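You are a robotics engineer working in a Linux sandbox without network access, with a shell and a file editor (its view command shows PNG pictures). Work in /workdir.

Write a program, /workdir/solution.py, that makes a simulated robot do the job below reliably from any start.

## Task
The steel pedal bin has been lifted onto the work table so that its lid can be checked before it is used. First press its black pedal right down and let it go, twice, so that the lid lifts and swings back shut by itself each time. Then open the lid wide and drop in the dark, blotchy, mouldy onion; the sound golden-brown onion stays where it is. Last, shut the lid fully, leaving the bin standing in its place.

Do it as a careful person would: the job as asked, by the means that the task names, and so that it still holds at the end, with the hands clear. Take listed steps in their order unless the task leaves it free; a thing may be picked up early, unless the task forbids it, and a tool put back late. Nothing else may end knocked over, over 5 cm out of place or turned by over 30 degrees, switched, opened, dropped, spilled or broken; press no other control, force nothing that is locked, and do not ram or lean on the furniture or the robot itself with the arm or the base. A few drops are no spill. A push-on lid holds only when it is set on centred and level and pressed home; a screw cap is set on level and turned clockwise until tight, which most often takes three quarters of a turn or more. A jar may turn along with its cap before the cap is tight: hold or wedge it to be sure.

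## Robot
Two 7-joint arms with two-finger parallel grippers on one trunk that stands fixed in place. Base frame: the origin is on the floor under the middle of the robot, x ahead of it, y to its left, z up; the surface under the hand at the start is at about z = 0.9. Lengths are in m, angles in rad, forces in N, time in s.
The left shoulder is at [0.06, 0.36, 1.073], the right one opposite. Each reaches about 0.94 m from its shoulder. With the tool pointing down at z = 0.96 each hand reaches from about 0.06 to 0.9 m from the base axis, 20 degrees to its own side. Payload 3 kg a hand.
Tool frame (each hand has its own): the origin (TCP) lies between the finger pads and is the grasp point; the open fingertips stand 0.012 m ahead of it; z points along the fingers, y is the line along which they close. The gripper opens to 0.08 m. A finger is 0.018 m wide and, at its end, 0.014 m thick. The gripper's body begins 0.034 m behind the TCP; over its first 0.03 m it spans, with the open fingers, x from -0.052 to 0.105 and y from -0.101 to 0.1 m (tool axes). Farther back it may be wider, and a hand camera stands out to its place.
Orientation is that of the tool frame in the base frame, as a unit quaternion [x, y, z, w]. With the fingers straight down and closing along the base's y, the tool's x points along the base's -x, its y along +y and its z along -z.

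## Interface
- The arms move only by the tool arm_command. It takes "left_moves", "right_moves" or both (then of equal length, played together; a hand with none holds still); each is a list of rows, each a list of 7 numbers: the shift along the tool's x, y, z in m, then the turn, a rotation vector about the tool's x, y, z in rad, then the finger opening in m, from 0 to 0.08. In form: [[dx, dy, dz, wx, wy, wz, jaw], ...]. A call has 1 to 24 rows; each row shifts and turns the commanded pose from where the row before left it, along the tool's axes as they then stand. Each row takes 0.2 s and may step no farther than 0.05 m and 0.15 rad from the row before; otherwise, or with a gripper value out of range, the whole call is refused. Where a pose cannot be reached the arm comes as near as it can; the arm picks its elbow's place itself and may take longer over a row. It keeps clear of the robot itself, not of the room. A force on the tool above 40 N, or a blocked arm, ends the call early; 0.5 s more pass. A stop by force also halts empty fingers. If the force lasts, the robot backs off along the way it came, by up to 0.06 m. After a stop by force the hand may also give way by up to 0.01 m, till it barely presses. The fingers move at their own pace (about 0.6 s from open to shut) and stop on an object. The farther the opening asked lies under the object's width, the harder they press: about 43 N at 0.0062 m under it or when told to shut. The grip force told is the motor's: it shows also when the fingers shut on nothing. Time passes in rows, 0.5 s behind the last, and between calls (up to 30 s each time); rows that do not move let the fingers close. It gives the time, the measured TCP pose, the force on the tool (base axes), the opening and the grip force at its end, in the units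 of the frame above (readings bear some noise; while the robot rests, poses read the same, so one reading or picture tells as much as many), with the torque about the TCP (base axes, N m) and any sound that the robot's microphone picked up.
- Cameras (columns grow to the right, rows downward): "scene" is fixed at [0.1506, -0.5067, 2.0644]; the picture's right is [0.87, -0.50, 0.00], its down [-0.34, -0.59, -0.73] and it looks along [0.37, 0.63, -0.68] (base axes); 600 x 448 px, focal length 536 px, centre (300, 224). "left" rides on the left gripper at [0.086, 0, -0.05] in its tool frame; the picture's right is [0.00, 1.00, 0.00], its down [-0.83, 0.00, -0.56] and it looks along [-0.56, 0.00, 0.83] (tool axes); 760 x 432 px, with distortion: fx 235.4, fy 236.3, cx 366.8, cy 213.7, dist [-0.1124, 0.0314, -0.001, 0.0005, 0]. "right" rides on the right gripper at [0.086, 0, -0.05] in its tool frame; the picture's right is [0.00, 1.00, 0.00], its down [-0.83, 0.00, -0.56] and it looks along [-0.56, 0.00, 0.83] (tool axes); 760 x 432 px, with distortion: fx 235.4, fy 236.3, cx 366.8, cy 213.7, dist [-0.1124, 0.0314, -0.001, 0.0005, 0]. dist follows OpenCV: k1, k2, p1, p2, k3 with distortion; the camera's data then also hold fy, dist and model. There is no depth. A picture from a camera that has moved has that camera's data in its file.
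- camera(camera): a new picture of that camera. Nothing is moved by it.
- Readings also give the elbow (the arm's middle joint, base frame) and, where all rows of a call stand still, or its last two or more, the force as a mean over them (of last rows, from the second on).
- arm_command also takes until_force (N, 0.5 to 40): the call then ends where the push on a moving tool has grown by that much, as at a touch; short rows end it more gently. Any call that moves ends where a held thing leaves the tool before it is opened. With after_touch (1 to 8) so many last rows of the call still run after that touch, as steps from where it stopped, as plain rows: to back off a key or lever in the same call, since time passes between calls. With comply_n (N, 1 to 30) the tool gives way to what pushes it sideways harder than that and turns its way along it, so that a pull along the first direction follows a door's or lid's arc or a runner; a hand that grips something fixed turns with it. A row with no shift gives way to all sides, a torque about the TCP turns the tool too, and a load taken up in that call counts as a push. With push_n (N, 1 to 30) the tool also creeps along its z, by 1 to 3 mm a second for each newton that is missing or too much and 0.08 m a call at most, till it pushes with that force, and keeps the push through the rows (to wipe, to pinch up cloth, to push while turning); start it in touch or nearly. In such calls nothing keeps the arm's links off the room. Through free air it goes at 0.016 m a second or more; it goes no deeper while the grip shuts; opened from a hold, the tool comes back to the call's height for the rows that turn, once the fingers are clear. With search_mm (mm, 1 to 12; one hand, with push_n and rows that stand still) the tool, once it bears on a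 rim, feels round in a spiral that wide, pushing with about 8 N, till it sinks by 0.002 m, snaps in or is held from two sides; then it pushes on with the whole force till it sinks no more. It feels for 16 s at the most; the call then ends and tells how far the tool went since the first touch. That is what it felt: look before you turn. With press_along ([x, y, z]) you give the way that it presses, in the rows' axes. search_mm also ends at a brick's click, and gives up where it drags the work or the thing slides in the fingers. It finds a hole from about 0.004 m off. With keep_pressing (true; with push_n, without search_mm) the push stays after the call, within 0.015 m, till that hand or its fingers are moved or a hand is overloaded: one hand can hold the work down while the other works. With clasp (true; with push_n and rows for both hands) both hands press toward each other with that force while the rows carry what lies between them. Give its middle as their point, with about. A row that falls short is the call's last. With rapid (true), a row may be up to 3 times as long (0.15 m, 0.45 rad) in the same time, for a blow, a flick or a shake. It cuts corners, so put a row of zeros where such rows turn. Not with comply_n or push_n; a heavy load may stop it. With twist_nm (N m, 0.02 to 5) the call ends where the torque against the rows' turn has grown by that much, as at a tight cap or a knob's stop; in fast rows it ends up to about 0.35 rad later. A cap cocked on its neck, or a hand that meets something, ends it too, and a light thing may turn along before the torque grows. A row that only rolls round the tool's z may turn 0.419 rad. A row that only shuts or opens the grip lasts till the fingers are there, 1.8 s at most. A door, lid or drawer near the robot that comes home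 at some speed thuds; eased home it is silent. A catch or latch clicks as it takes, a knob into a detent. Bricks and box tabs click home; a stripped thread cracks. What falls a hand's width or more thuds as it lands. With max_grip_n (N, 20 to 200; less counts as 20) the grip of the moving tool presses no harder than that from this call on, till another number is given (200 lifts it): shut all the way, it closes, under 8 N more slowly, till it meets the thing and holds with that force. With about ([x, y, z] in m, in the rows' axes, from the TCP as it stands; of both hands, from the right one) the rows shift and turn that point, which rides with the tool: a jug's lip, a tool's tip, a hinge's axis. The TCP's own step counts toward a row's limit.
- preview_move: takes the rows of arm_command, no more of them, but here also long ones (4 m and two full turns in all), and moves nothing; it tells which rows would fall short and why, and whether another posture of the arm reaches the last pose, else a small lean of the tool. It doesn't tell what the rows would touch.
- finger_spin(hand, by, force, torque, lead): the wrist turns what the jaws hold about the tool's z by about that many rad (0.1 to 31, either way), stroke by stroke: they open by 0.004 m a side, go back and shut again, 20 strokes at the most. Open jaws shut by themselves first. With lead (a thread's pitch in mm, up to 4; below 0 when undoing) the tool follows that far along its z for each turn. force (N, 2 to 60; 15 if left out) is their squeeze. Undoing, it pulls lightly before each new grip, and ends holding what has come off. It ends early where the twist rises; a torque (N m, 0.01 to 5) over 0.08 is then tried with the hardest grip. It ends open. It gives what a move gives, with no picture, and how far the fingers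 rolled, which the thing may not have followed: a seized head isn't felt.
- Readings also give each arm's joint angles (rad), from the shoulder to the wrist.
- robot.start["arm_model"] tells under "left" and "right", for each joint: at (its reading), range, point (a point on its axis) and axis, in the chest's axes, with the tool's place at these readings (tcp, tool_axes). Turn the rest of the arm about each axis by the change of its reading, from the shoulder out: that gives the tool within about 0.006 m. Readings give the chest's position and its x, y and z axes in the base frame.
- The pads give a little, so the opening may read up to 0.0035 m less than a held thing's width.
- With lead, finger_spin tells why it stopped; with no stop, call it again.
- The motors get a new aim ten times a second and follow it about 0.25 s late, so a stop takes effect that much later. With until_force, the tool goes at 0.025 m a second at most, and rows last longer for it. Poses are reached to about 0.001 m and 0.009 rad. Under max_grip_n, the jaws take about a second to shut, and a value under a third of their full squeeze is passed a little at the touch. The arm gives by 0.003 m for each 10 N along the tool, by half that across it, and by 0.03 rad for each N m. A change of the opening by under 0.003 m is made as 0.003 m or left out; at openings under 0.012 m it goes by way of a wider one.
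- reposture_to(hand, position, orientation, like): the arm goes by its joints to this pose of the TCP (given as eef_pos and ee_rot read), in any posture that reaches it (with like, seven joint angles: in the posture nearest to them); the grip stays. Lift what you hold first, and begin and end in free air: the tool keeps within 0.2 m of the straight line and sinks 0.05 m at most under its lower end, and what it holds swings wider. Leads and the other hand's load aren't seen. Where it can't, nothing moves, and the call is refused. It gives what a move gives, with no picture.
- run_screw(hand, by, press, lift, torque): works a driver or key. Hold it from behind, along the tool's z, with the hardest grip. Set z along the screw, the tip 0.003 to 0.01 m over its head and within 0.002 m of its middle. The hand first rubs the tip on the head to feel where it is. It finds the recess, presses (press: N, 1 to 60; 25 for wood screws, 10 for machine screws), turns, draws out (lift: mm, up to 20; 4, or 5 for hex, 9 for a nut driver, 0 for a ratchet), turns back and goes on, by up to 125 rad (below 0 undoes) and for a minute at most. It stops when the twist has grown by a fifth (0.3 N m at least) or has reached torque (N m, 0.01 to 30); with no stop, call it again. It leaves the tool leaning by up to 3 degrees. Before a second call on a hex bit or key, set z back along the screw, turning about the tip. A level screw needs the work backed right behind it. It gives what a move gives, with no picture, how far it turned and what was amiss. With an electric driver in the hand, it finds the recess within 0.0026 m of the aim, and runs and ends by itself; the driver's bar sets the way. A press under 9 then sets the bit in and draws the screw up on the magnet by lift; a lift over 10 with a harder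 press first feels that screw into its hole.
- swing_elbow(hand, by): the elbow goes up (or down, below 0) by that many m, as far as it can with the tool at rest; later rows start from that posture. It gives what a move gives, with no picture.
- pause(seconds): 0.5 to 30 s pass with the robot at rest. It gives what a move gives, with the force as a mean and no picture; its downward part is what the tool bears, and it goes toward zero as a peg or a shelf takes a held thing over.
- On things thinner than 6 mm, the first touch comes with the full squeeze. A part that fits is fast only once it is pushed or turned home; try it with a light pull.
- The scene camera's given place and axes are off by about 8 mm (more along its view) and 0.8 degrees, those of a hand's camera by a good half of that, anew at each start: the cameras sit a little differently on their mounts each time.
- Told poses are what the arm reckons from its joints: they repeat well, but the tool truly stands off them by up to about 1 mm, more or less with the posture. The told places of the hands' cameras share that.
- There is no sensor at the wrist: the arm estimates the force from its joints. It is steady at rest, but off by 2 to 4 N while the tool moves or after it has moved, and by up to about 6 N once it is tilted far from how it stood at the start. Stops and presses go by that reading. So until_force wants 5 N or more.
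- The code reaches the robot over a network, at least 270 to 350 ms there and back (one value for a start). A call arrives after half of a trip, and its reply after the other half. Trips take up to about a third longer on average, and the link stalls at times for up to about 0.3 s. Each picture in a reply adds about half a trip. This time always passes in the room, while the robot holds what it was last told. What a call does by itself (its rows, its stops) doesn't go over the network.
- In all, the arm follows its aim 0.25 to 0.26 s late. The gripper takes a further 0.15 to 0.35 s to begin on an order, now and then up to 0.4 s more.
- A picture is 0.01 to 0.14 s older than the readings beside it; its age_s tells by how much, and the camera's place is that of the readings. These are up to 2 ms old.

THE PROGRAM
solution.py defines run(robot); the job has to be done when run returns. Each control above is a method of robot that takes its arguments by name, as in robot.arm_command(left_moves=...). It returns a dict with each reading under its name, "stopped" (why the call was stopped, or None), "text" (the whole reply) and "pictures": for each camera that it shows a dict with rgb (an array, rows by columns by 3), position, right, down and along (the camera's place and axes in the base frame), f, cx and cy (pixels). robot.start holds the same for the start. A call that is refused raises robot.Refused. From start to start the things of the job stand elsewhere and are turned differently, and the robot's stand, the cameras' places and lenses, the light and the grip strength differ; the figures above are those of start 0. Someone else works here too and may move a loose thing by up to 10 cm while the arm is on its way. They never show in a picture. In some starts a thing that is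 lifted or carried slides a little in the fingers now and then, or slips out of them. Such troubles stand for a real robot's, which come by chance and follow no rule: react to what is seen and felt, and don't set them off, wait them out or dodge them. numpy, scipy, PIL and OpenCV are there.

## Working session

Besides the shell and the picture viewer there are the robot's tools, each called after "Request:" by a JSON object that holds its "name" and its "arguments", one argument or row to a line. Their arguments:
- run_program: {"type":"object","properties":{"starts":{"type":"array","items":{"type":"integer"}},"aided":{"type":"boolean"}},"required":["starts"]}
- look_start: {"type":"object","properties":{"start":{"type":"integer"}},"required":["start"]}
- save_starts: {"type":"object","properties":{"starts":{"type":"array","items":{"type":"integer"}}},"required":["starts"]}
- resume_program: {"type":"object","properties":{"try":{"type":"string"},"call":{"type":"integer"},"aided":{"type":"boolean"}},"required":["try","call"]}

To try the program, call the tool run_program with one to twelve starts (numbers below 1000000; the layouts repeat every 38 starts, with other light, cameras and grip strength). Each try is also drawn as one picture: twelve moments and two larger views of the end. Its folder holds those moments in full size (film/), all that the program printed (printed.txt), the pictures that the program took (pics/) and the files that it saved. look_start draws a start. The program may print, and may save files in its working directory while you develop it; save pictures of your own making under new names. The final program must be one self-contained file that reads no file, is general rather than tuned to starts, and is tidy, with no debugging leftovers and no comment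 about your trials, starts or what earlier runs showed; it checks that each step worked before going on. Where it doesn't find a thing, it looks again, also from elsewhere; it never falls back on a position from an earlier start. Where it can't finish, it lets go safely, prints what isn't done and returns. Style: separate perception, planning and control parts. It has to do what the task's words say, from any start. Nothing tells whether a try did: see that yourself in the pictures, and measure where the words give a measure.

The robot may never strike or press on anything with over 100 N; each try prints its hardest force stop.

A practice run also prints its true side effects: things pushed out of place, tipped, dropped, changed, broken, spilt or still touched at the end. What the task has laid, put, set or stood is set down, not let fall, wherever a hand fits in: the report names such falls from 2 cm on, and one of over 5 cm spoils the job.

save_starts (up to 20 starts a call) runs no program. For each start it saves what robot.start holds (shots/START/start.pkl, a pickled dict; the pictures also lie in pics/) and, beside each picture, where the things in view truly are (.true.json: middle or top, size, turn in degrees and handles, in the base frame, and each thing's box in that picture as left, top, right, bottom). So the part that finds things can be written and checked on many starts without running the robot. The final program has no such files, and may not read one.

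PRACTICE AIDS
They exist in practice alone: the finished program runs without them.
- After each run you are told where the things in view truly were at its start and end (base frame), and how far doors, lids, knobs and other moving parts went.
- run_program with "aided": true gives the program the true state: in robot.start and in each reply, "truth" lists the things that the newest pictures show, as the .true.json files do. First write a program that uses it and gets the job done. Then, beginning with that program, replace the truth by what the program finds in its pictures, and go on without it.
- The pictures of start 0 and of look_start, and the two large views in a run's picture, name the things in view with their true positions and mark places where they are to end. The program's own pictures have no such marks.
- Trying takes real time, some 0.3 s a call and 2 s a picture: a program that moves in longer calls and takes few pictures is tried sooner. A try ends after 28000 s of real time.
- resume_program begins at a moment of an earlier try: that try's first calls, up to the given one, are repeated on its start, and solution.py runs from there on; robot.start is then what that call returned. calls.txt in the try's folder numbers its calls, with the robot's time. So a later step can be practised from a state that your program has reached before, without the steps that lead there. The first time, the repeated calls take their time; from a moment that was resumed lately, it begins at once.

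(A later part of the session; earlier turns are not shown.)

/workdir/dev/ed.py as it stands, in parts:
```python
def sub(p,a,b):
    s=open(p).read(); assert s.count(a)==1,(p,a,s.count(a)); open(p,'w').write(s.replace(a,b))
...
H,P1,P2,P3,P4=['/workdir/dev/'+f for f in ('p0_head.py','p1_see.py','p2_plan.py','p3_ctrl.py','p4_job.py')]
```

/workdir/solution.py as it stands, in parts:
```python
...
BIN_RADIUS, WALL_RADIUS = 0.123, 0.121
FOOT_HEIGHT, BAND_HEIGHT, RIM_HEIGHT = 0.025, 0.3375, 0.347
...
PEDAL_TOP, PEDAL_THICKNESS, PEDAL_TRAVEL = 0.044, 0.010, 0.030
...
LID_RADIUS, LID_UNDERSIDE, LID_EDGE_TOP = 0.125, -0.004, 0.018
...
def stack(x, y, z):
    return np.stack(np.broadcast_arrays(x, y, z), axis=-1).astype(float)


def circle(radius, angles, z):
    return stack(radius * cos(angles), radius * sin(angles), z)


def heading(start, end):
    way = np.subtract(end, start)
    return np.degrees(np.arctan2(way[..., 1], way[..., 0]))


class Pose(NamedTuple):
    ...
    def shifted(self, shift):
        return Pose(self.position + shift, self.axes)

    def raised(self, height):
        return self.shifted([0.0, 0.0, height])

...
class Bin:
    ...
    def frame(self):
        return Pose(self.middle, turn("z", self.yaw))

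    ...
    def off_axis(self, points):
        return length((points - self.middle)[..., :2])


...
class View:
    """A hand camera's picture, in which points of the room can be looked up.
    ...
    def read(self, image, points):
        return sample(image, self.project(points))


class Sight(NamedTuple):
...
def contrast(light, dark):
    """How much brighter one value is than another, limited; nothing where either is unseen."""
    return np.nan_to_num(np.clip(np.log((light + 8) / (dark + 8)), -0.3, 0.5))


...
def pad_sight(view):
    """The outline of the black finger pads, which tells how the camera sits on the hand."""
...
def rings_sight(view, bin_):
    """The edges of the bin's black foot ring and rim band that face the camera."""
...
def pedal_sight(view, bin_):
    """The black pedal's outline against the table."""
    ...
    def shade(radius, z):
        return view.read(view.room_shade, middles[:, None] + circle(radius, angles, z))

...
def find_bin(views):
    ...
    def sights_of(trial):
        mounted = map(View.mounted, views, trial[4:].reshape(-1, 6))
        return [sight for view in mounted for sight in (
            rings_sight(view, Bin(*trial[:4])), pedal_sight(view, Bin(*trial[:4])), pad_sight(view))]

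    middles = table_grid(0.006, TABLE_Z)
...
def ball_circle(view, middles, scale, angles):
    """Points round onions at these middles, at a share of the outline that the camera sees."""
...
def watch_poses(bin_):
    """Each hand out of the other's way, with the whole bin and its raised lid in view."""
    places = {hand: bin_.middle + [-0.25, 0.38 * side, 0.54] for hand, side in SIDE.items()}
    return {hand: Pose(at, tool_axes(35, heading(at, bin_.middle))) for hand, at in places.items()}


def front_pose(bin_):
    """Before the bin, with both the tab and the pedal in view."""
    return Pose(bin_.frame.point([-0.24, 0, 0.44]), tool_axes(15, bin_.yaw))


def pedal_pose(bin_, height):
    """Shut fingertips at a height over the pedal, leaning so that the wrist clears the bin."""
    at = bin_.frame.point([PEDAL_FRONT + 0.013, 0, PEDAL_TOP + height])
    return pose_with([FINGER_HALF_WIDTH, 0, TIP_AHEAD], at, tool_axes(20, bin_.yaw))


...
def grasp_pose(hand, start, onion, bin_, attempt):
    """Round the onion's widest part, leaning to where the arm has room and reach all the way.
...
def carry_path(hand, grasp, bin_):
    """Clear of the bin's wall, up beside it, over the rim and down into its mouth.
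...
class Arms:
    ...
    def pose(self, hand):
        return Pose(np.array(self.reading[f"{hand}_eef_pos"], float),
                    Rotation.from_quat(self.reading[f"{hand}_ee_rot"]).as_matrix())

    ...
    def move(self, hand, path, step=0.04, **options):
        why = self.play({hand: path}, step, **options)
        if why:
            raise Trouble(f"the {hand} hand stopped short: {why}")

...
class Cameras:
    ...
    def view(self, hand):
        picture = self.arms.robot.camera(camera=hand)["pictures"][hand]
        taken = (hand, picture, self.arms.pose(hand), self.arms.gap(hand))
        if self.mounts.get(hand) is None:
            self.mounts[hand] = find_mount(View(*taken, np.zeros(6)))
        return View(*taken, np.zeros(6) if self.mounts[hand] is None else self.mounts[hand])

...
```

```bash
cd /workdir && sed -n 420,800p solution.py
```

```text
def raised_lid_angle(view, bin_):
    """How far the lid stands open, judged by its black tab; None unless it is seen raised."""
    u = (TAB_ROOT + TAB_END) / 2
    inside = [[u, v, 0] for v in (-0.02, -0.02, -0.02, 0, 0, 0.02, 0.02, 0.02)]
    outside = [[u, -0.055, 0], [u, -0.02, -0.025], [TAB_END + 0.012, -0.02, 0],
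               [TAB_END + 0.012, 0, 0], [TAB_ROOT - 0.02, 0, 0],
               [TAB_END + 0.012, 0.02, 0], [u, 0.02, 0.03], [u, 0.055, 0]]
    angles = np.arange(30, LID_WIDE + 4, 0.5)
    light, dark = [view.read(view.room_shade, [bin_.lid(angle).point(points) for angle in angles])
                   for points in (outside, inside)]
    likeness = contrast(light, dark).mean(axis=1)
    best = np.argmax(likeness)
    if likeness[best] < 0.25 or not mouth_is_open(view, bin_):
        return None
    peak = (np.abs(angles - angles[best]) < 4) & (likeness > 0.8 * likeness[best])
    return min(angles[peak].mean(), LID_WIDE)


def ball_circle(view, middles, scale, angles):
    """Points round onions at these middles, at a share of the outline that the camera sees."""
    rays = middles - view.camera.position
    across = unit(np.cross(rays, view.camera.axes[:, 1]))[..., None, :]
    upward = unit(np.cross(rays[..., None, :], across))
    radius = scale * ONION_RADIUS / np.sqrt(np.maximum(1 - (ONION_RADIUS / length(rays)) ** 2, 0.1))
    spokes = cos(angles)[:, None] * across + sin(angles)[:, None] * upward
    return middles[..., None, :] + radius[..., None, None] * spokes


def ball_sight(view, middle):
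    """An onion's outline; sound or mouldy, it is dark in the picture's blue."""
    angles = np.arange(0, 360, 9.0)
    points = [ball_circle(view, middle, 1, angles), ball_circle(view, middle, 1, angles + 2),
              ball_circle(view, middle, 0.97, angles)]
    return Sight(view, view.room_blue, np.stack(points, axis=1))


def find_balls(view, bin_):
    """The middles of the round things of an onion's size on the table, the clearest first."""
    middles = table_grid(0.005, bin_.z + ONION_MIDDLE)
    middles = middles[bin_.off_axis(middles) > BIN_RADIUS + 0.02]
    light, dark = [view.read(view.room_blue, ball_circle(view, middles, scale, np.arange(0, 360, 30.0)))
                   for scale in (1.2, 0.8)]
    likeness = contrast(light, dark).mean(axis=1)
    balls = []
    while likeness.max() > 0.25:
        guess = middles[np.argmax(likeness)]
        ray = unit(guess - view.camera.position)
        likeness[length(np.cross(middles - guess, ray)) < 1.8 * ONION_RADIUS] = 0
        balls.append(fit_edges(lambda trial: [ball_sight(view, trial)], guess, BALL_LEEWAY, (6, 4)))
    return balls


def looks_mouldy(view, middle):
    """Whether a ball's skin is dull all over, dark in places, and blotched brown and green."""
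    def colours(scales):
        points = np.vstack([ball_circle(view, middle, scale, np.arange(0, 360, 12.0)) for scale in scales])
        found = np.stack([view.read(view.rgb[:, :, colour], points) for colour in range(3)], axis=-1)
        return found[~np.isnan(found[:, 0])] + 8

    skin, ground = colours(np.sqrt(np.linspace(0.04, 0.7, 10))), colours([1.2, 1.6])
    red, green, blue = (skin / np.percentile(ground, 60, axis=0)).T
    return (0.03 < np.percentile(np.log(green / blue), 10) < 0.2
            and np.mean(np.maximum(red, green) < 0.65) > 0.1
            and 0.09 < np.std(np.log(red / green)) < 0.26)


def find_onion(views, bin_):
    """The middle of the mouldy onion, from the nearest view that shows it; or None."""
    seen = [(length(ball - view.camera.position), ball) for view in views
            for ball in [ball for ball in find_balls(view, bin_) if looks_mouldy(view, ball)][:1]]
    return min(seen, key=lambda found: found[0])[1] if seen else None


# --------------------------------------------------------------------------------------
# Planning
# --------------------------------------------------------------------------------------

# Places to look over the table from: x, y to the hand's side, z, tilt, and turn inward.
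SURVEYS = [(0.28, 0.26, 1.42, 20, 20), (0.33, 0.36, 1.48, 5, 5), (0.26, 0.18, 1.48, 5, 0)]


def tool_axes(tilt, yaw):
    """Fingers tilted forward from straight down, facing along yaw, the camera behind them."""
    return turn("z", yaw) @ turn("y", -tilt) @ np.diag([-1.0, 1.0, -1.0])


def pose_with(tool_point, at, axes):
    """The pose that puts a point of the tool at a place."""
    return Pose(at - axes @ tool_point, axes)


def shoulder(hand):
    return np.array([0.06, 0.36 * SIDE[hand], 1.073])


def wrist(hand, pose):
    """About where the forearm ends: behind the hand, and off its axis toward the shoulder."""
    behind = pose.backed(WRIST_BEHIND)
    return behind.point(WRIST_ASIDE * unit(behind.local(shoulder(hand)) * [1, 1, 0]))


def overreach(hand, pose, reach=EASY_REACH):
    return max(0.0, length(wrist(hand, pose) - shoulder(hand)) - reach)


def nearer_hand(bin_):
    return "left" if bin_.y > 0.02 else "right"


def survey_poses(attempt):
    """Both hands high and drawn back, looking over the table; each attempt from elsewhere."""
    x, y, z, tilt, inward = SURVEYS[attempt % len(SURVEYS)]
    return {hand: Pose(np.array([x, y * side, z]), tool_axes(tilt, -inward * side))
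            for hand, side in SIDE.items()}


def watch_poses(bin_):
    """Each hand out of the other's way, with the whole bin and its raised lid in view."""
    places = {hand: bin_.middle + [-0.25, 0.38 * side, 0.54] for hand, side in SIDE.items()}
    return {hand: Pose(at, tool_axes(35, heading(at, bin_.middle))) for hand, at in places.items()}


def front_pose(bin_):
    """Before the bin, with both the tab and the pedal in view."""
    return Pose(bin_.frame.point([-0.24, 0, 0.44]), tool_axes(15, bin_.yaw))


def pedal_pose(bin_, height):
    """Shut fingertips at a height over the pedal, leaning so that the wrist clears the bin."""
    at = bin_.frame.point([PEDAL_FRONT + 0.013, 0, PEDAL_TOP + height])
    return pose_with([FINGER_HALF_WIDTH, 0, TIP_AHEAD], at, tool_axes(20, bin_.yaw))


def lift_pose(hand, bin_, angle, u, aside, w, dip):
    """The shut fingertips' upper edge at a point of the lid, pointing down by dip."""
    at = bin_.lid(angle).point([u, aside * SIDE[hand], w])
    return pose_with([-FINGER_HALF_WIDTH, 0, TIP_AHEAD], at, tool_axes(90 - dip, bin_.yaw))


def under_tab_path(hand, bin_):
    return [lift_pose(hand, bin_, 0, u, 0, -0.018, 30) for u in (TAB_END + 0.035, TAB_ROOT + 0.008)]


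def lid_opening_path(hand, bin_):
    """Up by the tab; once the lid is steep, down its underside to stay within reach."""
    tab = TAB_ROOT + 0.009
    by_tab = [(angle, tab, 0, 0, dip) for angle, dip in
              [(0, 30), (10, 30), (20, 25), (30, 20), (40, 15), (50, 8), (60, 0)]]
    by_underside = [(angle, u, aside, LID_UNDERSIDE, 0) for angle, u, aside in
                    [(64, 0.25, 0), (68, 0.23, 0), (74, 0.21, 0.015), (82, 0.2, 0.03),
                     (LID_WIDE - 2, 0.2, 0.03)]]
    return [lift_pose(hand, bin_, *key) for key in by_tab + by_underside]


def beside_lid_pose(hand, bin_):
    """Over the rim on the hand's side, clear of the open lid."""
    at = bin_.frame.point([-0.08, 0.16 * SIDE[hand], 0.54])
    return Pose(at, tool_axes(60, bin_.yaw - 25 * SIDE[hand]))


def straddle_pose(hand, bin_, angle, u, aside, slant, w=LID_UNDERSIDE, dip=0.0):
    """Open jaws, slanted in from the hand's side, the inner fingertip at a point of the lid."""
    at = bin_.lid(angle).point([u, aside * SIDE[hand], w])
    fingertip = [-FINGER_HALF_WIDTH, -SIDE[hand] * JAW_OPEN / 2, TIP_AHEAD]
    return pose_with(fingertip, at, tool_axes(90 - dip, bin_.yaw - slant * SIDE[hand]))


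def lid_pulling_path(hand, bin_, angle):
    """Astride the side of the upright lid, touching it with neither finger; then the outer
    finger draws it past its balance, and it sinks onto the inner one.

    The hand comes from as far aside as the arm reaches.
    """
    for slant in (55, 50, 45, 40):
        aside = LID_RADIUS - 0.009 - JAW_OPEN * cos(slant)
        clear = (LID_UNDERSIDE + LID_EDGE_TOP - JAW_OPEN * sin(slant)) / 2
        hook = straddle_pose(hand, bin_, angle, 0.134, aside, slant, clear)
        if not overreach(hand, hook, FULL_REACH):
            break
    return [hook] + [straddle_pose(hand, bin_, lower, 0.136 / sin(lower), aside, slant)
                     for lower in (70, 48)]


def lid_lowering_path(hand, bin_):
    """The inner finger slides out to the tab and bears the lid down to the rim.

    The hand dips before it straightens, so that the wrist doesn't flip over.
    """
    tab = TAB_ROOT + 0.010
    by_underside = [(46, 0.200, 0.068, 38, LID_UNDERSIDE, 10), (44, 0.222, 0.042, 20, LID_UNDERSIDE, 17),
                    (42, 0.240, 0.020, 8, LID_UNDERSIDE, 20)]
    by_tab = [(angle, tab, 0.012, 0, 0, dip) for angle, dip in [(38, 22), (30, 22), (20, 25), (10, 28)]]
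    home = [(0, tab, 0.012, 0, w, 28) for w in (0.010, -0.018)]
    return [straddle_pose(hand, bin_, *key) for key in by_underside + by_tab + home]


def box_points(*ranges):
    return stack(*np.meshgrid(*[np.linspace(low, high, 5) for low, high in ranges])).reshape(-1, 3)


# Points (tool frame) of the open fingers, the gripper, its camera and the arm's last link.
HAND_OUTLINE = np.vstack([box_points((-0.01, 0.01), (-0.056, 0.056), (-PALM_BEHIND, TIP_AHEAD)),
                          box_points((-0.032, 0.032), (-0.102, 0.102), (-0.1, -PALM_BEHIND)),
                          box_points((-0.052, CAMERA_OUT), (-0.03, 0.03), (-0.1, -PALM_BEHIND)),
                          box_points((-0.05, 0.05), (-0.05, 0.05), (-0.29, -0.1))])

# Opposite corners (bin frame) of the pedal and of the upright lid.
BIN_BOXES = [([PEDAL_FRONT, -PEDAL_HALF_WIDTH, 0], [PEDAL_BACK, PEDAL_HALF_WIDTH, PEDAL_TOP]),
             (HINGE - [0.02, LID_RADIUS, 0], HINGE + [0.05, LID_RADIUS, TAB_END])]

# Leans at which the onion's stem passes the palm: tilt, how far the TCP stays short of the
# onion's middle, and a penalty for the less sure grip.
GRASP_LEANS = [(-38, 0.005, 0.0), (30, 0.008, 0.5)]


def distance_to_bin(points, bin_):
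    local = bin_.frame.local(points)
    return min([bin_.off_axis(points).min() - BIN_RADIUS]
               + [length(local - local.clip(*box)).min() for box in BIN_BOXES])


def path_risk(hand, path, bin_):
    """By how much a path brings the hand or forearm too near the bin, or goes out of reach."""
    poses = [pose for start, end in zip(path, path[1:]) for pose in start.way_to(end, 5)]
    outline = np.vstack([pose.point(HAND_OUTLINE) for pose in poses])
    forearm = np.linspace([wrist(hand, pose) for pose in poses], shoulder(hand), 8)
    room = min(distance_to_bin(outline, bin_), distance_to_bin(forearm, bin_) - WRIST_RADIUS)
    return max(0.0, 0.03 - room) + max(overreach(hand, pose) for pose in poses)


def grasp_approach(grasp):
    """Well over the onion, near it with it in close view, and just before it."""
    return [grasp.backed(0.09).raised(0.08), grasp.backed(0.09), grasp.backed(0.06)]


def grasp_pose(hand, start, onion, bin_, attempt):
    """Round the onion's widest part, leaning to where the arm has room and reach all the way.

    Each attempt prefers the hand turned another way.
    """
    ahead = heading(shoulder(hand), onion)
    preferred = (70, 15, 110, 45)[attempt % 4]
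    options = []
    for tilt, short, penalty in GRASP_LEANS:
        for swing in range(-90, 121, 10):
            grasp = Pose(onion, tool_axes(tilt, ahead + swing * SIDE[hand])).backed(short)
            path = [start, *grasp_approach(grasp), grasp, *carry_path(hand, grasp, bin_)[:2]]
            cost = 50 * path_risk(hand, path, bin_) + abs(swing - preferred) / 300 + penalty
            options.append((cost, grasp))
    return min(options, key=lambda option: option[0])[1]


def carry_path(hand, grasp, bin_):
    """Clear of the bin's wall, up beside it, over the rim and down into its mouth.

    The hand ends as low and upright as the arm's reach allows.
    """
    yaw = heading(shoulder(hand), bin_.middle)
    for tilt in range(10, 66, 5):
        camera_dip = CAMERA_OUT * sin(tilt) - PALM_BEHIND * cos(tilt)
        over = Pose(bin_.frame.point([-0.02, 0, RIM_HEIGHT + max(0.075, 0.035 + camera_dip)]),
                    tool_axes(tilt, yaw))
        if not overreach(hand, over):
            break
    outward = circle(max(0.0, 0.28 - bin_.off_axis(grasp.position)), heading(bin_.middle, grasp.position), 0)
    beside = over.shifted(bin_.frame.axes @ [-0.11, 0.25 * SIDE[hand], 0])
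    return [grasp.shifted(outward).raised(0.09), beside, over, over.raised(min(camera_dip - 0.05, -0.01))]


# --------------------------------------------------------------------------------------
# Control
# --------------------------------------------------------------------------------------

class Trouble(Exception):
    """A move or a check went otherwise than planned."""


class Arms:
    """Moves the hands along paths of poses and keeps the newest readings."""

    MAX_ROWS = 24
    MAX_TURN_RAD = 0.12
    OUT_OF_REACH = "out of reach"

    def __init__(self, robot):
        self.robot = robot
        self.reading = robot.start
        self.jaw = {hand: JAW_OPEN for hand in SIDE}

    def pose(self, hand):
        return Pose(np.array(self.reading[f"{hand}_eef_pos"], float),
                    Rotation.from_quat(self.reading[f"{hand}_ee_rot"]).as_matrix())

    def gap(self, hand):
        return self.reading[f"{hand}_finger_gap"]

    def is_at(self, hand, goal, within=0.015):
        shift, spin = self.pose(hand).step_to(goal)
        return length(shift) < within and length(spin) < 0.08

    def steps(self, hand, path, step):
        """The hand's pose, and then those that it passes row by row along a path."""
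        poses = [self.pose(hand)]
        for goal in path:
            shift, spin = poses[-1].step_to(goal)
            count = np.ceil(max(1, length(shift) / step, length(spin) / self.MAX_TURN_RAD))
            poses += poses[-1].way_to(goal, int(count))
        return poses

    def rows(self, hand, poses):
        return [np.concatenate(start.step_to(end)).tolist() + [self.jaw[hand]]
                for start, end in zip(poses, poses[1:])]

    def play(self, paths, step=0.04, **options):
        """Move each hand along its path, together; give why they stopped short, or None."""
        steps = {hand: self.steps(hand, path, step) for hand, path in paths.items()}
        count = max(map(len, steps.values()))
        for poses in steps.values():
            poses += poses[-1:] * (count - len(poses))
        for first in range(0, count - 1, self.MAX_ROWS):
            part = {hand: poses[first:first + self.MAX_ROWS + 1] for hand, poses in steps.items()}
            moves = {f"{hand}_moves": self.rows(hand, poses) for hand, poses in part.items()}
            self.reading = self.robot.arm_command(**moves, **options)
            if self.reading["stopped"]:
                return self.reading["stopped"]
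            if not all(self.is_at(hand, poses[-1]) for hand, poses in part.items()):
                return self.OUT_OF_REACH
        return None

    def move(self, hand, path, step=0.04, **options):
        why = self.play({hand: path}, step, **options)
        if why:
            raise Trouble(f"the {hand} hand stopped short: {why}")

    def set_jaw(self, hand, opening, **options):
        self.jaw[hand] = opening
        self.play({hand: [self.pose(hand)]}, **options)

    def reposture(self, hand, pose):
        """Go to a pose in free air by the joints, into a posture like that at the start."""
        try:
            self.reading = self.robot.reposture_to(
                hand=hand, position=pose.position.tolist(),
                orientation=Rotation.from_matrix(pose.axes).as_quat().tolist(),
                like=self.robot.start[f"{hand}_joint angles"])
        except self.robot.Refused:
            self.play({hand: [pose]})

    def place(self, poses):
        """Bring open hands through free air to these poses."""
        self.jaw.update({hand: JAW_OPEN for hand in poses})
        if self.play({hand: [pose] for hand, pose in poses.items()}):
            for hand, pose in poses.items():
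                if not self.is_at(hand, pose):
                    self.reposture(hand, pose)

    def wait(self, seconds):
        self.reading = self.robot.pause(seconds=seconds)


class Cameras:
    """Takes the hands' pictures and keeps what is known of each camera's mount."""

    def __init__(self, arms):
        self.arms = arms
        self.mounts = {}

    def view(self, hand):
        picture = self.arms.robot.camera(camera=hand)["pictures"][hand]
        taken = (hand, picture, self.arms.pose(hand), self.arms.gap(hand))
        if self.mounts.get(hand) is None:
            self.mounts[hand] = find_mount(View(*taken, np.zeros(6)))
        return View(*taken, np.zeros(6) if self.mounts[hand] is None else self.mounts[hand])

    def views(self):
        return [self.view(hand) for hand in SIDE]


# --------------------------------------------------------------------------------------
# The job
```

```bash
cd /workdir && sed -n '800,$p' solution.py
```

```text
# The job
# --------------------------------------------------------------------------------------

class Job:
    """The steps in their order: one hand works while the other's camera checks on it."""

    ATTEMPTS = 5

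    def __init__(self, robot):
        self.arms = Arms(robot)
        self.cameras = Cameras(self.arms)
        self.bin = None
        self.presses = 0
        self.onion_fell_at_mouth = False

    def run(self):
        steps = [("find the bin", self.survey),
                 ("press the pedal twice", self.work_pedal),
                 ("open the lid", self.open_lid),
                 ("drop in the mouldy onion", self.bin_onion),
                 ("shut the lid", self.shut_lid)]
        for done, (name, step) in enumerate(steps):
            if not self.carry_out(name, step):
                print("Not done:", "; ".join(name for name, _ in steps[done:]))
                return
        print("Done: the pedal was pressed twice, the mouldy onion is in the bin, the lid is shut.")

    def carry_out(self, name, step):
        for attempt in range(self.ATTEMPTS):
            try:
                step(attempt)
                return True
            except (Trouble, self.arms.robot.Refused) as trouble:
                print(f"Trouble trying to {name}: {trouble}")
                for hand in SIDE:
                    self.withdraw(hand)
        return False

    # Looking and standing clear

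    def withdraw(self, hand):
        """Lift a hand off the table, or back it away from the lid, and park it open."""
        if self.bin is None:
            return
        pose = self.arms.pose(hand)
        too_low = self.bin.z + 0.19 - pose.position[2]
        if too_low > 0:
            self.arms.play({hand: [pose.raised(too_low)]}, 0.015)
        elif self.bin.off_axis(pose.position) < 0.22:
            self.arms.play({hand: [pose.backed(0.08)]}, 0.015)
        self.park(hand)

    def park(self, hand):
        pose = watch_poses(self.bin)[hand]
        self.arms.place({hand: pose})
        self.arms.reposture(hand, pose)

    def look_from(self, poses):
        """Look with both hands; give whether the bin showed, and the views.

        The bin's place is brought up to date.
        """
        self.arms.place(poses)
        views = self.cameras.views()
        found = find_bin(views)
        if found is not None:
            self.bin, self.cameras.mounts = found
            views = [view.mounted(self.cameras.mounts[view.hand]) for view in views]
        return found is not None, views

    def survey(self, attempt):
        showed, _ = self.look_from(survey_poses(attempt))
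        if not showed:
            raise Trouble("the bin doesn't show")

    def face_bin(self, attempt):
        """Measure the bin from close by; give the working hand and the other hand's view."""
        if attempt > 0:
            self.survey(attempt - 1)
        hand, expected = nearer_hand(self.bin), front_pose(self.bin)
        showed, views = self.look_from({**watch_poses(self.bin), hand: expected})
        if not showed or length(front_pose(self.bin).position - expected.position) > 0.04:
            raise Trouble("the bin isn't where it was")
        return hand, next(view for view in views if view.hand != hand)

    def check_bin(self, hand):
        """Before a hand touches the bin, see with the other that it still stands in its place."""
        if not bin_stands_at(self.cameras.view(OTHER[hand]), self.bin):
            raise Trouble("the bin isn't where it was")

    def sees(self, hand, test):
        """Whether a test holds in a hand's view, giving the lid some time to settle."""
        for _ in range(3):
            if test(self.cameras.view(hand), self.bin):
                return True
            self.arms.wait(1.0)
        return False

    # The pedal

    def work_pedal(self, attempt):
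        hand, view = self.face_bin(attempt)
        if mouth_is_open(view, self.bin):
            self.shut_lid(0)
            hand, _ = self.face_bin(0)
        above = pedal_pose(self.bin, 0.14).shifted(-0.06 * self.bin.frame.axes[:, 0])
        self.arms.jaw[hand] = 0.0
        self.arms.move(hand, [above, pedal_pose(self.bin, 0.02)])
        self.check_bin(hand)
        while self.presses < 2:
            self.press_pedal(hand)
            lifted = self.sees(OTHER[hand], mouth_is_open)
            self.arms.move(hand, [pedal_pose(self.bin, 0.02)], 0.006)
            if not lifted:
                raise Trouble("the lid didn't lift")
            if not self.sees(OTHER[hand], lid_is_shut):
                raise Trouble("the lid didn't swing shut")
            self.presses += 1
        self.arms.move(hand, [above, front_pose(self.bin)])

    def press_pedal(self, hand):
        """Most of the way at once, then slowly till the pedal's stop is felt."""
        nearly, beyond = [pedal_pose(self.bin, height - PEDAL_TRAVEL) for height in (0.004, -0.011)]
        self.arms.play({hand: [nearly]}, 0.004, until_force=35)
        for _ in range(3):
            why = self.arms.play({hand: [beyond]}, 0.0007, until_force=9)
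            over_bottom = self.arms.pose(hand).position[2] - pedal_pose(self.bin, -PEDAL_TRAVEL).position[2]
            if why and abs(over_bottom) < 0.004:
                return
            if over_bottom < 0:
                break
        raise Trouble("the pedal wasn't felt to go right down")

    # The lid

    def open_lid(self, attempt):
        hand, _ = self.face_bin(attempt)
        before, under = under_tab_path(hand, self.bin)
        self.arms.jaw[hand] = 0.0
        self.arms.move(hand, [before])
        self.check_bin(hand)
        self.arms.move(hand, [under], 0.012)
        why = self.arms.play({hand: lid_opening_path(hand, self.bin)}, 0.014)
        if why not in (None, Arms.OUT_OF_REACH):
            raise Trouble(f"the {hand} hand stopped short: {why}")
        self.arms.move(hand, [self.arms.pose(hand).backed(0.06), beside_lid_pose(hand, self.bin)])
        self.park(hand)
        if not self.sees(OTHER[hand], lambda *seen: (raised_lid_angle(*seen) or 0) >= LID_STAYS_UP):
            raise Trouble("the lid doesn't stand wide open")

    def shut_lid(self, attempt):
        hand, view = self.face_bin(attempt)
        if mouth_is_open(view, self.bin):
            self.lower_lid(hand, raised_lid_angle(view, self.bin))
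        self.park(hand)
        if not all(self.sees(either, lid_is_shut) for either in SIDE):
            raise Trouble("the lid isn't seen to be shut")

    def lower_lid(self, hand, angle):
        if angle is None:
            raise Trouble("the lid's tab doesn't show")
        hook, *pulling = lid_pulling_path(hand, self.bin, angle)
        self.arms.move(hand, [beside_lid_pose(hand, self.bin), hook.backed(0.09)])
        self.check_bin(hand)
        self.arms.move(hand, [hook], 0.012)
        self.arms.move(hand, pulling, 0.010)
        *lowering, home = lid_lowering_path(hand, self.bin)
        self.arms.move(hand, lowering, 0.012)
        self.arms.move(hand, [home], 0.002)
        self.arms.move(hand, [home.shifted(-0.05 * self.bin.frame.axes[:, 0]), front_pose(self.bin)])

    # The onion

    def bin_onion(self, attempt):
        onion = self.search_onion([*map(survey_poses, range(len(SURVEYS))), watch_poses(self.bin)])
        if onion is None and self.onion_fell_at_mouth:
            print("The onion left the fingers over the bin's mouth, and it isn't on the table.")
            return
        if onion is None:
            raise Trouble("the mouldy onion doesn't show")
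        self.onion_fell_at_mouth = False
        hand = "left" if onion[1] > self.bin.y else "right"
        self.arms.place(watch_poses(self.bin))
        if not self.sees(OTHER[hand], mouth_is_open):
            self.open_lid(0)
        grasp = self.approach_onion(hand, onion, attempt)
        self.grip_onion(hand, grasp)
        self.carry_onion(hand, grasp)
        if self.search_onion([survey_poses(0)]) is not None:
            raise Trouble("the mouldy onion is still on the table")

    def search_onion(self, lookouts):
        """The mouldy onion's middle, looked for from one place after another; or None."""
        for poses in lookouts:
            _, views = self.look_from(poses)
            onion = find_onion(views, self.bin)
            if onion is not None:
                return onion
        return None

    def approach_onion(self, hand, onion, attempt):
        """Come down on the onion, looking at each stage; start over where it has moved."""
        for _ in range(4):
            grasp = grasp_pose(hand, self.arms.pose(hand), onion, self.bin, attempt)
            for stage, step in enumerate((0.04, 0.03, 0.015)):
                self.arms.move(hand, [grasp_approach(grasp)[stage]], step)
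                before, onion = onion, find_onion([self.cameras.view(hand)], self.bin)
                if onion is None:
                    raise Trouble("the mouldy onion went out of sight")
                if length(onion - before) > 0.015:
                    self.arms.move(hand, grasp_approach(grasp)[:1])
                    break
                grasp = grasp.shifted(onion - before)
            else:
                return grasp
        raise Trouble("the mouldy onion doesn't stay in one place")

    def grip_onion(self, hand, grasp):
        self.arms.play({hand: [grasp.backed(0.05), grasp]}, 0.005, until_force=8)
        if not self.arms.is_at(hand, grasp, within=0.012):
            raise Trouble("the fingers didn't get round the onion")
        self.arms.set_jaw(hand, 0.0, max_grip_n=30)
        if not self.holds_onion(hand):
            self.arms.set_jaw(hand, JAW_OPEN)
            raise Trouble("the fingers missed the onion")

    def holds_onion(self, hand):
        return self.arms.gap(hand) > 1.4 * ONION_RADIUS

    def carry_onion(self, hand, grasp):
        """Carry the onion into the bin's mouth and let it go; on trouble it is put back."""
        path = carry_path(hand, grasp, self.bin)
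        try:
            self.arms.move(hand, [grasp.raised(0.03)], 0.015)
            self.check_bin(hand)
            self.arms.move(hand, path)
            if not self.holds_onion(hand):
                raise Trouble("the onion slipped out")
        except Trouble:
            self.arms.wait(1.0)
            if self.holds_onion(hand):
                self.put_back(hand, grasp, path)
            else:
                self.onion_fell_at_mouth = self.bin.off_axis(self.arms.pose(hand).position) < 0.16
            raise
        self.arms.set_jaw(hand, JAW_OPEN)
        self.onion_fell_at_mouth = True
        self.arms.move(hand, [path[-2], watch_poses(self.bin)[hand]])

    def put_back(self, hand, grasp, path):
        here = self.arms.pose(hand).position
        nearest = int(np.argmin([length(pose.position - here) for pose in path]))
        self.arms.play({hand: path[nearest::-1] + [grasp.raised(0.02)]})
        self.arms.play({hand: [grasp]}, 0.005, until_force=8)
        self.arms.set_jaw(hand, JAW_OPEN)


def run(robot):
    Job(robot).run()
```

```bash
cd /workdir && cat dev/ed.py dev/build.sh && awk 'length>100{print FILENAME": "FNR": "$0}' dev/p*.py && cp solution.py dev/solution_ctx3.py
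```

```text
def sub(p,a,b):
    s=open(p).read(); assert s.count(a)==1,(p,a,s.count(a)); open(p,'w').write(s.replace(a,b))
def cut(p,a,e,b):
    s=open(p).read(); i=s.index(a); j=s.index(e,i) if e else len(s); open(p,'w').write(s[:i]+b+s[j:])
H,P1,P2,P3,P4=['/workdir/dev/'+f for f in ('p0_head.py','p1_see.py','p2_plan.py','p3_ctrl.py','p4_job.py')]
cd /workdir/dev; cat p0_head.py p1_see.py p2_plan.py p3_ctrl.py p4_job.py > ../solution.py; [ "$1" = dbg ] && cat dbg.py >> ../solution.py; cd ..; python3 -c "import solution"
dev/p1_see.py: 221:     foot = contrast(np.minimum(shade(WALL_RADIUS, FOOT_HEIGHT + 0.02), shade(BIN_RADIUS + 0.012, 0)),
dev/p1_see.py: 247:             rings_sight(view, Bin(*trial[:4])), pedal_sight(view, Bin(*trial[:4])), pad_sight(view))]
dev/p1_see.py: 325:     light, dark = [view.read(view.room_blue, ball_circle(view, middles, scale, np.arange(0, 360, 30.0)))
dev/p1_see.py: 340:         points = np.vstack([ball_circle(view, middle, scale, np.arange(0, 360, 12.0)) for scale in scales])
dev/p1_see.py: 341:         found = np.stack([view.read(view.rgb[:, :, colour], points) for colour in range(3)], axis=-1)
dev/p2_plan.py: 117:     by_underside = [(46, 0.200, 0.068, 38, LID_UNDERSIDE, 10), (44, 0.222, 0.042, 20, LID_UNDERSIDE, 17),
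dev/p2_plan.py: 119:     by_tab = [(angle, tab, 0.012, 0, 0, dip) for angle, dip in [(38, 22), (30, 22), (20, 25), (10, 28)]]
dev/p2_plan.py: 192:     outward = circle(max(0.0, 0.28 - bin_.off_axis(grasp.position)), heading(bin_.middle, grasp.position), 0)
dev/p2_plan.py: 194:     return [grasp.shifted(outward).raised(0.09), beside, over, over.raised(min(camera_dip - 0.05, -0.01))]
dev/p4_job.py: 128:             over_bottom = self.arms.pose(hand).position[2] - pedal_pose(self.bin, -PEDAL_TRAVEL).position[2]
dev/p4_job.py: 171:         self.arms.move(hand, [home.shifted(-0.05 * self.bin.frame.axes[:, 0]), front_pose(self.bin)])
```

```bash
cd /workdir/dev && python3 - <<'EOF'
from ed import *
sub(P1,'''    foot = contrast(np.minimum(shade(WALL_RADIUS, FOOT_HEIGHT + 0.02), shade(BIN_RADIUS + 0.012, 0)),
                    shade(BIN_RADIUS, FOOT_HEIGHT / 2))
''','''    wall, table = shade(WALL_RADIUS, FOOT_HEIGHT + 0.02), shade(BIN_RADIUS + 0.012, 0)
    foot = contrast(np.minimum(wall, table), shade(BIN_RADIUS, FOOT_HEIGHT / 2))
''')
sub(P1,'''        mounted = map(View.mounted, views, trial[4:].reshape(-1, 6))
        return [sight for view in mounted for sight in (
            rings_sight(view, Bin(*trial[:4])), pedal_sight(view, Bin(*trial[:4])), pad_sight(view))]
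''','''        bin_, mounted = Bin(*trial[:4]), map(View.mounted, views, trial[4:].reshape(-1, 6))
        return [sight for view in mounted
                for sight in (rings_sight(view, bin_), pedal_sight(view, bin_), pad_sight(view))]
''')
sub(P1,'''    light, dark = [view.read(view.room_blue, ball_circle(view, middles, scale, np.arange(0, 360, 30.0)))
''','''    angles = np.arange(0, 360, 30.0)
    light, dark = [view.read(view.room_blue, ball_circle(view, middles, scale, angles))
''')
sub(P1,'''        points = np.vstack([ball_circle(view, middle, scale, np.arange(0, 360, 12.0)) for scale in scales])
        found = np.stack([view.read(view.rgb[:, :, colour], points) for colour in range(3)], axis=-1)
''','''        angles = np.arange(0, 360, 12.0)
        points = np.vstack([ball_circle(view, middle, scale, angles) for scale in scales])
        found = np.column_stack([view.read(view.rgb[:, :, colour], points) for colour in range(3)])
''')
sub(P2,'''    by_underside = [(46, 0.200, 0.068, 38, LID_UNDERSIDE, 10), (44, 0.222, 0.042, 20, LID_UNDERSIDE, 17),
''','''    by_underside = [(46, 0.200, 0.068, 38, LID_UNDERSIDE, 10),
                    (44, 0.222, 0.042, 20, LID_UNDERSIDE, 17),
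''')
sub(P2,'''    by_tab = [(angle, tab, 0.012, 0, 0, dip) for angle, dip in [(38, 22), (30, 22), (20, 25), (10, 28)]]
''','''    by_tab = [(angle, tab, 0.012, 0, 0, dip) for angle, dip in
              [(38, 22), (30, 22), (20, 25), (10, 28)]]
''')
sub(P2,'''    outward = circle(max(0.0, 0.28 - bin_.off_axis(grasp.position)), heading(bin_.middle, grasp.position), 0)
''','''    too_near = max(0.0, 0.28 - bin_.off_axis(grasp.position))
    clear = grasp.shifted(circle(too_near, heading(bin_.middle, grasp.position), 0.09))
''')
sub(P2,'''    return [grasp.shifted(outward).raised(0.09), beside, over, over.raised(min(camera_dip - 0.05, -0.01))]
''','''    return [clear, beside, over, over.raised(min(camera_dip - 0.05, -0.01))]
''')
sub(P4,'''        nearly, beyond = [pedal_pose(self.bin, height - PEDAL_TRAVEL) for height in (0.004, -0.011)]
''','''        nearly, bottom, beyond = [pedal_pose(self.bin, height - PEDAL_TRAVEL)
                                  for height in (0.004, 0.0, -0.011)]
''')
sub(P4,'''            over_bottom = self.arms.pose(hand).position[2] - pedal_pose(self.bin, -PEDAL_TRAVEL).position[2]
''','''            over_bottom = self.arms.pose(hand).position[2] - bottom.position[2]
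''')
sub(P4,'''        self.arms.move(hand, [home.shifted(-0.05 * self.bin.frame.axes[:, 0]), front_pose(self.bin)])
''','''        clear = home.shifted(-0.05 * self.bin.frame.axes[:, 0])
        self.arms.move(hand, [clear, front_pose(self.bin)])
''')
EOF
cd /workdir && sh dev/build.sh && awk 'length>100{print FILENAME": "FNR": "$0}' solution.py; diff dev/solution_ctx3.py solution.py; python3 - <<'EOF'
import sys, numpy as np
sys.path.insert(0,'/workdir'); sys.path.insert(0,'/workdir/dev')
import solution as A, solution_ctx3 as B
import pickle, glob
bA=A.Bin(.62,-.03,.9,12); bB=B.Bin(.62,-.03,.9,12)
for hand,on in (('left',[.55,.22,.93]),('right',[.6,-.3,.93])):
    gA=A.grasp_pose(hand,A.watch_poses(bA)[hand],np.array(on),bA,0); gB=B.grasp_pose(hand,B.watch_poses(bB)[hand],np.array(on),bB,0)
    print(max(np.abs(p.position-q.position).max() for p,q in zip(A.carry_path(hand,gA,bA),B.carry_path(hand,gB,bB))))
EOF
```

```text
357,358c357,358
<     foot = contrast(np.minimum(shade(WALL_RADIUS, FOOT_HEIGHT + 0.02), shade(BIN_RADIUS + 0.012, 0)),
<                     shade(BIN_RADIUS, FOOT_HEIGHT / 2))
---
>     wall, table = shade(WALL_RADIUS, FOOT_HEIGHT + 0.02), shade(BIN_RADIUS + 0.012, 0)
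>     foot = contrast(np.minimum(wall, table), shade(BIN_RADIUS, FOOT_HEIGHT / 2))
381,383c381,383
<         mounted = map(View.mounted, views, trial[4:].reshape(-1, 6))
<         return [sight for view in mounted for sight in (
<             rings_sight(view, Bin(*trial[:4])), pedal_sight(view, Bin(*trial[:4])), pad_sight(view))]
---
>         bin_, mounted = Bin(*trial[:4]), map(View.mounted, views, trial[4:].reshape(-1, 6))
>         return [sight for view in mounted
>                 for sight in (rings_sight(view, bin_), pedal_sight(view, bin_), pad_sight(view))]
461c461,462
<     light, dark = [view.read(view.room_blue, ball_circle(view, middles, scale, np.arange(0, 360, 30.0)))
---
>     angles = np.arange(0, 360, 30.0)
>     light, dark = [view.read(view.room_blue, ball_circle(view, middles, scale, angles))
476,477c477,479
<         points = np.vstack([ball_circle(view, middle, scale, np.arange(0, 360, 12.0)) for scale in scales])
<         found = np.stack([view.read(view.rgb[:, :, colour], points) for colour in range(3)], axis=-1)
---
>         angles = np.arange(0, 360, 12.0)
>         points = np.vstack([ball_circle(view, middle, scale, angles) for scale in scales])
>         found = np.column_stack([view.read(view.rgb[:, :, colour], points) for colour in range(3)])
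610c612,613
<     by_underside = [(46, 0.200, 0.068, 38, LID_UNDERSIDE, 10), (44, 0.222, 0.042, 20, LID_UNDERSIDE, 17),
---
>     by_underside = [(46, 0.200, 0.068, 38, LID_UNDERSIDE, 10),
>                     (44, 0.222, 0.042, 20, LID_UNDERSIDE, 17),
612c615,616
<     by_tab = [(angle, tab, 0.012, 0, 0, dip) for angle, dip in [(38, 22), (30, 22), (20, 25), (10, 28)]]
---
>     by_tab = [(angle, tab, 0.012, 0, 0, dip) for angle, dip in
>               [(38, 22), (30, 22), (20, 25), (10, 28)]]
685c689,690
<     outward = circle(max(0.0, 0.28 - bin_.off_axis(grasp.position)), heading(bin_.middle, grasp.position), 0)
---
>     too_near = max(0.0, 0.28 - bin_.off_axis(grasp.position))
>     clear = grasp.shifted(circle(too_near, heading(bin_.middle, grasp.position), 0.09))
687c692
<     return [grasp.shifted(outward).raised(0.09), beside, over, over.raised(min(camera_dip - 0.05, -0.01))]
---
>     return [clear, beside, over, over.raised(min(camera_dip - 0.05, -0.01))]
922c927,928
<         nearly, beyond = [pedal_pose(self.bin, height - PEDAL_TRAVEL) for height in (0.004, -0.011)]
---
>         nearly, bottom, beyond = [pedal_pose(self.bin, height - PEDAL_TRAVEL)
>                                   for height in (0.004, 0.0, -0.011)]
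926c932
<             over_bottom = self.arms.pose(hand).position[2] - pedal_pose(self.bin, -PEDAL_TRAVEL).position[2]
---
>             over_bottom = self.arms.pose(hand).position[2] - bottom.position[2]
969c975,976
<         self.arms.move(hand, [home.shifted(-0.05 * self.bin.frame.axes[:, 0]), front_pose(self.bin)])
---
>         clear = home.shifted(-0.05 * self.bin.frame.axes[:, 0])
>         self.arms.move(hand, [clear, front_pose(self.bin)])
0.0
0.0
```

Request:
{"name": "run_program", "arguments": {
  "starts": [20,21,22,23,24,25],
  "aided": false
}}

```text
start 20: the program ran to its end; ended at 140 s after 68 calls; force stops 0; side effects: none; picture: runs/021_start20/film.png
truly, at the start (base frame, m): pedal middle [0.5, 0.05, 0.939], turned to -0.0 degrees (shut 0.0, open 6.0); pedal bin lid middle [0.649, 0.05, 1.263], turned to -0.0 degrees (shut 0.0, open 94.0); mouldy onion middle [0.5, 0.3, 0.939], turned -90.0 degrees; pedal bin middle [0.65, 0.05, 1.072], turned -90.0 degrees; kitchen scale tare button middle [0.644, 0.425, 0.919], slid to -0.0 (shut 0.0, open 0.002); onion middle [0.48, -0.25, 0.939], turned -90.0 degrees; drinking glass middle [0.814, -0.378, 0.954], turned -90.0 degrees; kitchen scale middle [0.73, 0.48, 0.909], turned -90.0 degrees; tablespoon middle [0.74, 0.31, 0.909], turned -2.0 degrees
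truly, at the end (base frame, m): pedal middle [0.5, 0.05, 0.939], turned to -0.0 degrees (shut 0.0, open 6.0); pedal bin lid middle [0.649, 0.05, 1.263], turned to -0.0 degrees (shut 0.0, open 94.0); pedal bin middle [0.65, 0.05, 1.072], turned -90.0 degrees
truly, parts that move: pedal turns from 0 (shut) to 6 (open) degrees: -0 at the start, -0 to 6.4 on the way, -0 at the end; pedal bin lid turns from 0 (shut) to 94 (open) degrees: -0 at the start, -0 to 91.3 on the way, -0 at the end; kitchen scale tare button slides from 0 (shut) to 2 (open) mm: -0 at the start, -0 to -0 on the way, -0 at the end
Done: the pedal was pressed twice, the mouldy onion is in the bin, the lid is shut.

start 21: the program ran to its end; ended at 144 s after 68 calls; force stops 0; side effects: none; picture: runs/021_start21/film.png
truly, at the start (base frame, m): pedal middle [0.5, 0.0, 0.939], turned to -0.0 degrees (shut 0.0, open 6.0); pedal bin lid middle [0.649, 0.0, 1.263], turned to -0.0 degrees (shut 0.0, open 94.0); mouldy onion middle [0.5, 0.25, 0.939], turned -90.0 degrees; pedal bin middle [0.65, 0.0, 1.072], turned -90.0 degrees; onion middle [0.48, -0.3, 0.939], turned -90.0 degrees; kitchen scale tare button middle [0.644, 0.375, 0.919], slid to -0.0 (shut 0.0, open 0.002); kitchen scale middle [0.73, 0.43, 0.909], turned -90.0 degrees; large glass mixing bowl middle [0.8, -0.25, 0.952], turned -90.0 degrees; drinking glass middle [0.814, -0.428, 0.954], turned -90.0 degrees
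truly, at the end (base frame, m): pedal middle [0.5, 0.0, 0.939], turned to -0.0 degrees (shut 0.0, open 6.0); pedal bin lid middle [0.649, 0.0, 1.263], turned to -0.0 degrees (shut 0.0, open 94.0); pedal bin middle [0.65, 0.0, 1.072], turned -90.0 degrees
truly, parts that move: pedal turns from 0 (shut) to 6 (open) degrees: -0 at the start, -0 to 6.3 on the way, -0 at the end; pedal bin lid turns from 0 (shut) to 94 (open) degrees: -0 at the start, -0 to 94 on the way, -0 at the end; kitchen scale tare button slides from 0 (shut) to 2 (open) mm: -0 at the start, -0 to -0 on the way, -0 at the end
Done: the pedal was pressed twice, the mouldy onion is in the bin, the lid is shut.

start 22: the program ran to its end; ended at 140 s after 68 calls; force stops 0; side effects: none; picture: runs/021_start22/film.png
truly, at the start (base frame, m): pedal middle [0.4, 0.05, 0.939], turned to -0.0 degrees (shut 0.0, open 6.0); pedal bin lid middle [0.549, 0.05, 1.263], turned to -0.0 degrees (shut 0.0, open 94.0); mouldy onion middle [0.4, 0.3, 0.939], turned -90.0 degrees; pedal bin middle [0.55, 0.05, 1.072], turned -90.0 degrees; drinking glass middle [0.714, -0.378, 0.954], turned -90.0 degrees; kitchen scale tare button middle [0.544, 0.425, 0.919], slid to -0.0 (shut 0.0, open 0.002); large glass mixing bowl middle [0.7, -0.2, 0.952], turned -90.0 degrees; tablespoon middle [0.64, 0.31, 0.909], turned -2.0 degrees; kitchen scale middle [0.63, 0.48, 0.909], turned -90.0 degrees; onion middle [0.38, -0.25, 0.939], turned -90.0 degrees
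truly, at the end (base frame, m): pedal middle [0.4, 0.05, 0.939], turned to -0.0 degrees (shut 0.0, open 6.0); pedal bin lid middle [0.549, 0.05, 1.263], turned to -0.0 degrees (shut 0.0, open 94.0); pedal bin middle [0.55, 0.05, 1.072], turned -90.0 degrees
truly, parts that move: pedal turns from 0 (shut) to 6 (open) degrees: -0 at the start, -0 to 6.4 on the way, -0 at the end; pedal bin lid turns from 0 (shut) to 94 (open) degrees: -0 at the start, -0 to 94 on the way, -0 at the end; kitchen scale tare button slides from 0 (shut) to 2 (open) mm: -0 at the start, -0 to -0 on the way, -0 at the end
Done: the pedal was pressed twice, the mouldy onion is in the bin, the lid is shut.

start 23: the program ran to its end; ended at 135 s after 68 calls; force stops 0; side effects: none; picture: runs/021_start23/film.png
truly, at the start (base frame, m): pedal middle [0.5, -0.05, 0.939], turned to -0.0 degrees (shut 0.0, open 6.0); pedal bin lid middle [0.649, -0.05, 1.263], turned to -0.0 degrees (shut 0.0, open 94.0); mouldy onion middle [0.5, 0.2, 0.939], turned -90.0 degrees; pedal bin middle [0.65, -0.05, 1.072], turned -90.0 degrees; onion middle [0.48, -0.35, 0.939], turned -90.0 degrees; kitchen scale tare button middle [0.644, 0.325, 0.919], slid to -0.0 (shut 0.0, open 0.002); kitchen scale middle [0.73, 0.38, 0.909], turned -90.0 degrees; large glass mixing bowl middle [0.8, -0.3, 0.952], turned -90.0 degrees
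truly, at the end (base frame, m): pedal middle [0.5, -0.05, 0.939], turned to -0.0 degrees (shut 0.0, open 6.0); pedal bin lid middle [0.649, -0.05, 1.263], turned to -0.0 degrees (shut 0.0, open 94.0); pedal bin middle [0.65, -0.05, 1.072], turned -90.0 degrees
truly, parts that move: pedal turns from 0 (shut) to 6 (open) degrees: -0 at the start, -0 to 6.4 on the way, -0 at the end; pedal bin lid turns from 0 (shut) to 94 (open) degrees: -0 at the start, -0 to 94 on the way, -0 at the end; kitchen scale tare button slides from 0 (shut) to 2 (open) mm: -0 at the start, -0 to -0 on the way, -0 at the end
Done: the pedal was pressed twice, the mouldy onion is in the bin, the lid is shut.

start 24: the program ran to its end; ended at 143 s after 68 calls; force stops 0; side effects: none; picture: runs/021_start24/film.png
truly, at the start (base frame, m): pedal middle [0.5, -0.05, 0.939], turned to -0.0 degrees (shut 0.0, open 6.0); pedal bin lid middle [0.649, -0.05, 1.263], turned to -0.0 degrees (shut 0.0, open 94.0); mouldy onion middle [0.5, 0.2, 0.939], turned -90.0 degrees; pedal bin middle [0.65, -0.05, 1.072], turned -90.0 degrees; onion middle [0.48, -0.35, 0.939], turned -90.0 degrees; kitchen scale tare button middle [0.644, 0.325, 0.919], slid to -0.0 (shut 0.0, open 0.002); kitchen scale middle [0.73, 0.38, 0.909], turned -90.0 degrees; large glass mixing bowl middle [0.8, -0.3, 0.952], turned -90.0 degrees
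truly, at the end (base frame, m): pedal middle [0.5, -0.05, 0.939], turned to -0.0 degrees (shut 0.0, open 6.0); pedal bin lid middle [0.649, -0.05, 1.263], turned to -0.0 degrees (shut 0.0, open 94.0); pedal bin middle [0.65, -0.05, 1.072], turned -90.0 degrees
truly, parts that move: pedal turns from 0 (shut) to 6 (open) degrees: -0 at the start, -0 to 6.4 on the way, -0 at the end; pedal bin lid turns from 0 (shut) to 94 (open) degrees: -0 at the start, -0 to 94 on the way, -0 at the end; kitchen scale tare button slides from 0 (shut) to 2 (open) mm: -0 at the start, -0 to -0 on the way, -0 at the end
Done: the pedal was pressed twice, the mouldy onion is in the bin, the lid is shut.

start 25: the program ran to its end; ended at 147 s after 68 calls; force stops 0; side effects: none; picture: runs/021_start25/film.png
truly, at the start (base frame, m): pedal middle [0.6, -0.1, 0.939], turned to -0.0 degrees (shut 0.0, open 6.0); pedal bin lid middle [0.749, -0.1, 1.263], turned to -0.0 degrees (shut 0.0, open 94.0); mouldy onion middle [0.6, 0.15, 0.939], turned -90.0 degrees; pedal bin middle [0.75, -0.1, 1.072], turned -90.0 degrees; onion middle [0.58, -0.4, 0.939], turned -90.0 degrees; kitchen scale tare button middle [0.744, 0.275, 0.919], slid to -0.0 (shut 0.0, open 0.002)
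truly, at the end (base frame, m): pedal middle [0.6, -0.1, 0.939], turned to -0.0 degrees (shut 0.0, open 6.0); pedal bin lid middle [0.749, -0.1, 1.263], turned to -0.0 degrees (shut 0.0, open 94.0); pedal bin middle [0.75, -0.1, 1.072], turned -90.0 degrees
truly, parts that move: pedal turns from 0 (shut) to 6 (open) degrees: -0 at the start, -0 to 6.3 on the way, -0 at the end; pedal bin lid turns from 0 (shut) to 94 (open) degrees: -0 at the start, -0 to 94 on the way, -0 at the end; kitchen scale tare button slides from 0 (shut) to 2 (open) mm: -0 at the start, -0 to -0 on the way, -0 at the end
Done: the pedal was pressed twice, the mouldy onion is in the bin, the lid is shut.
```

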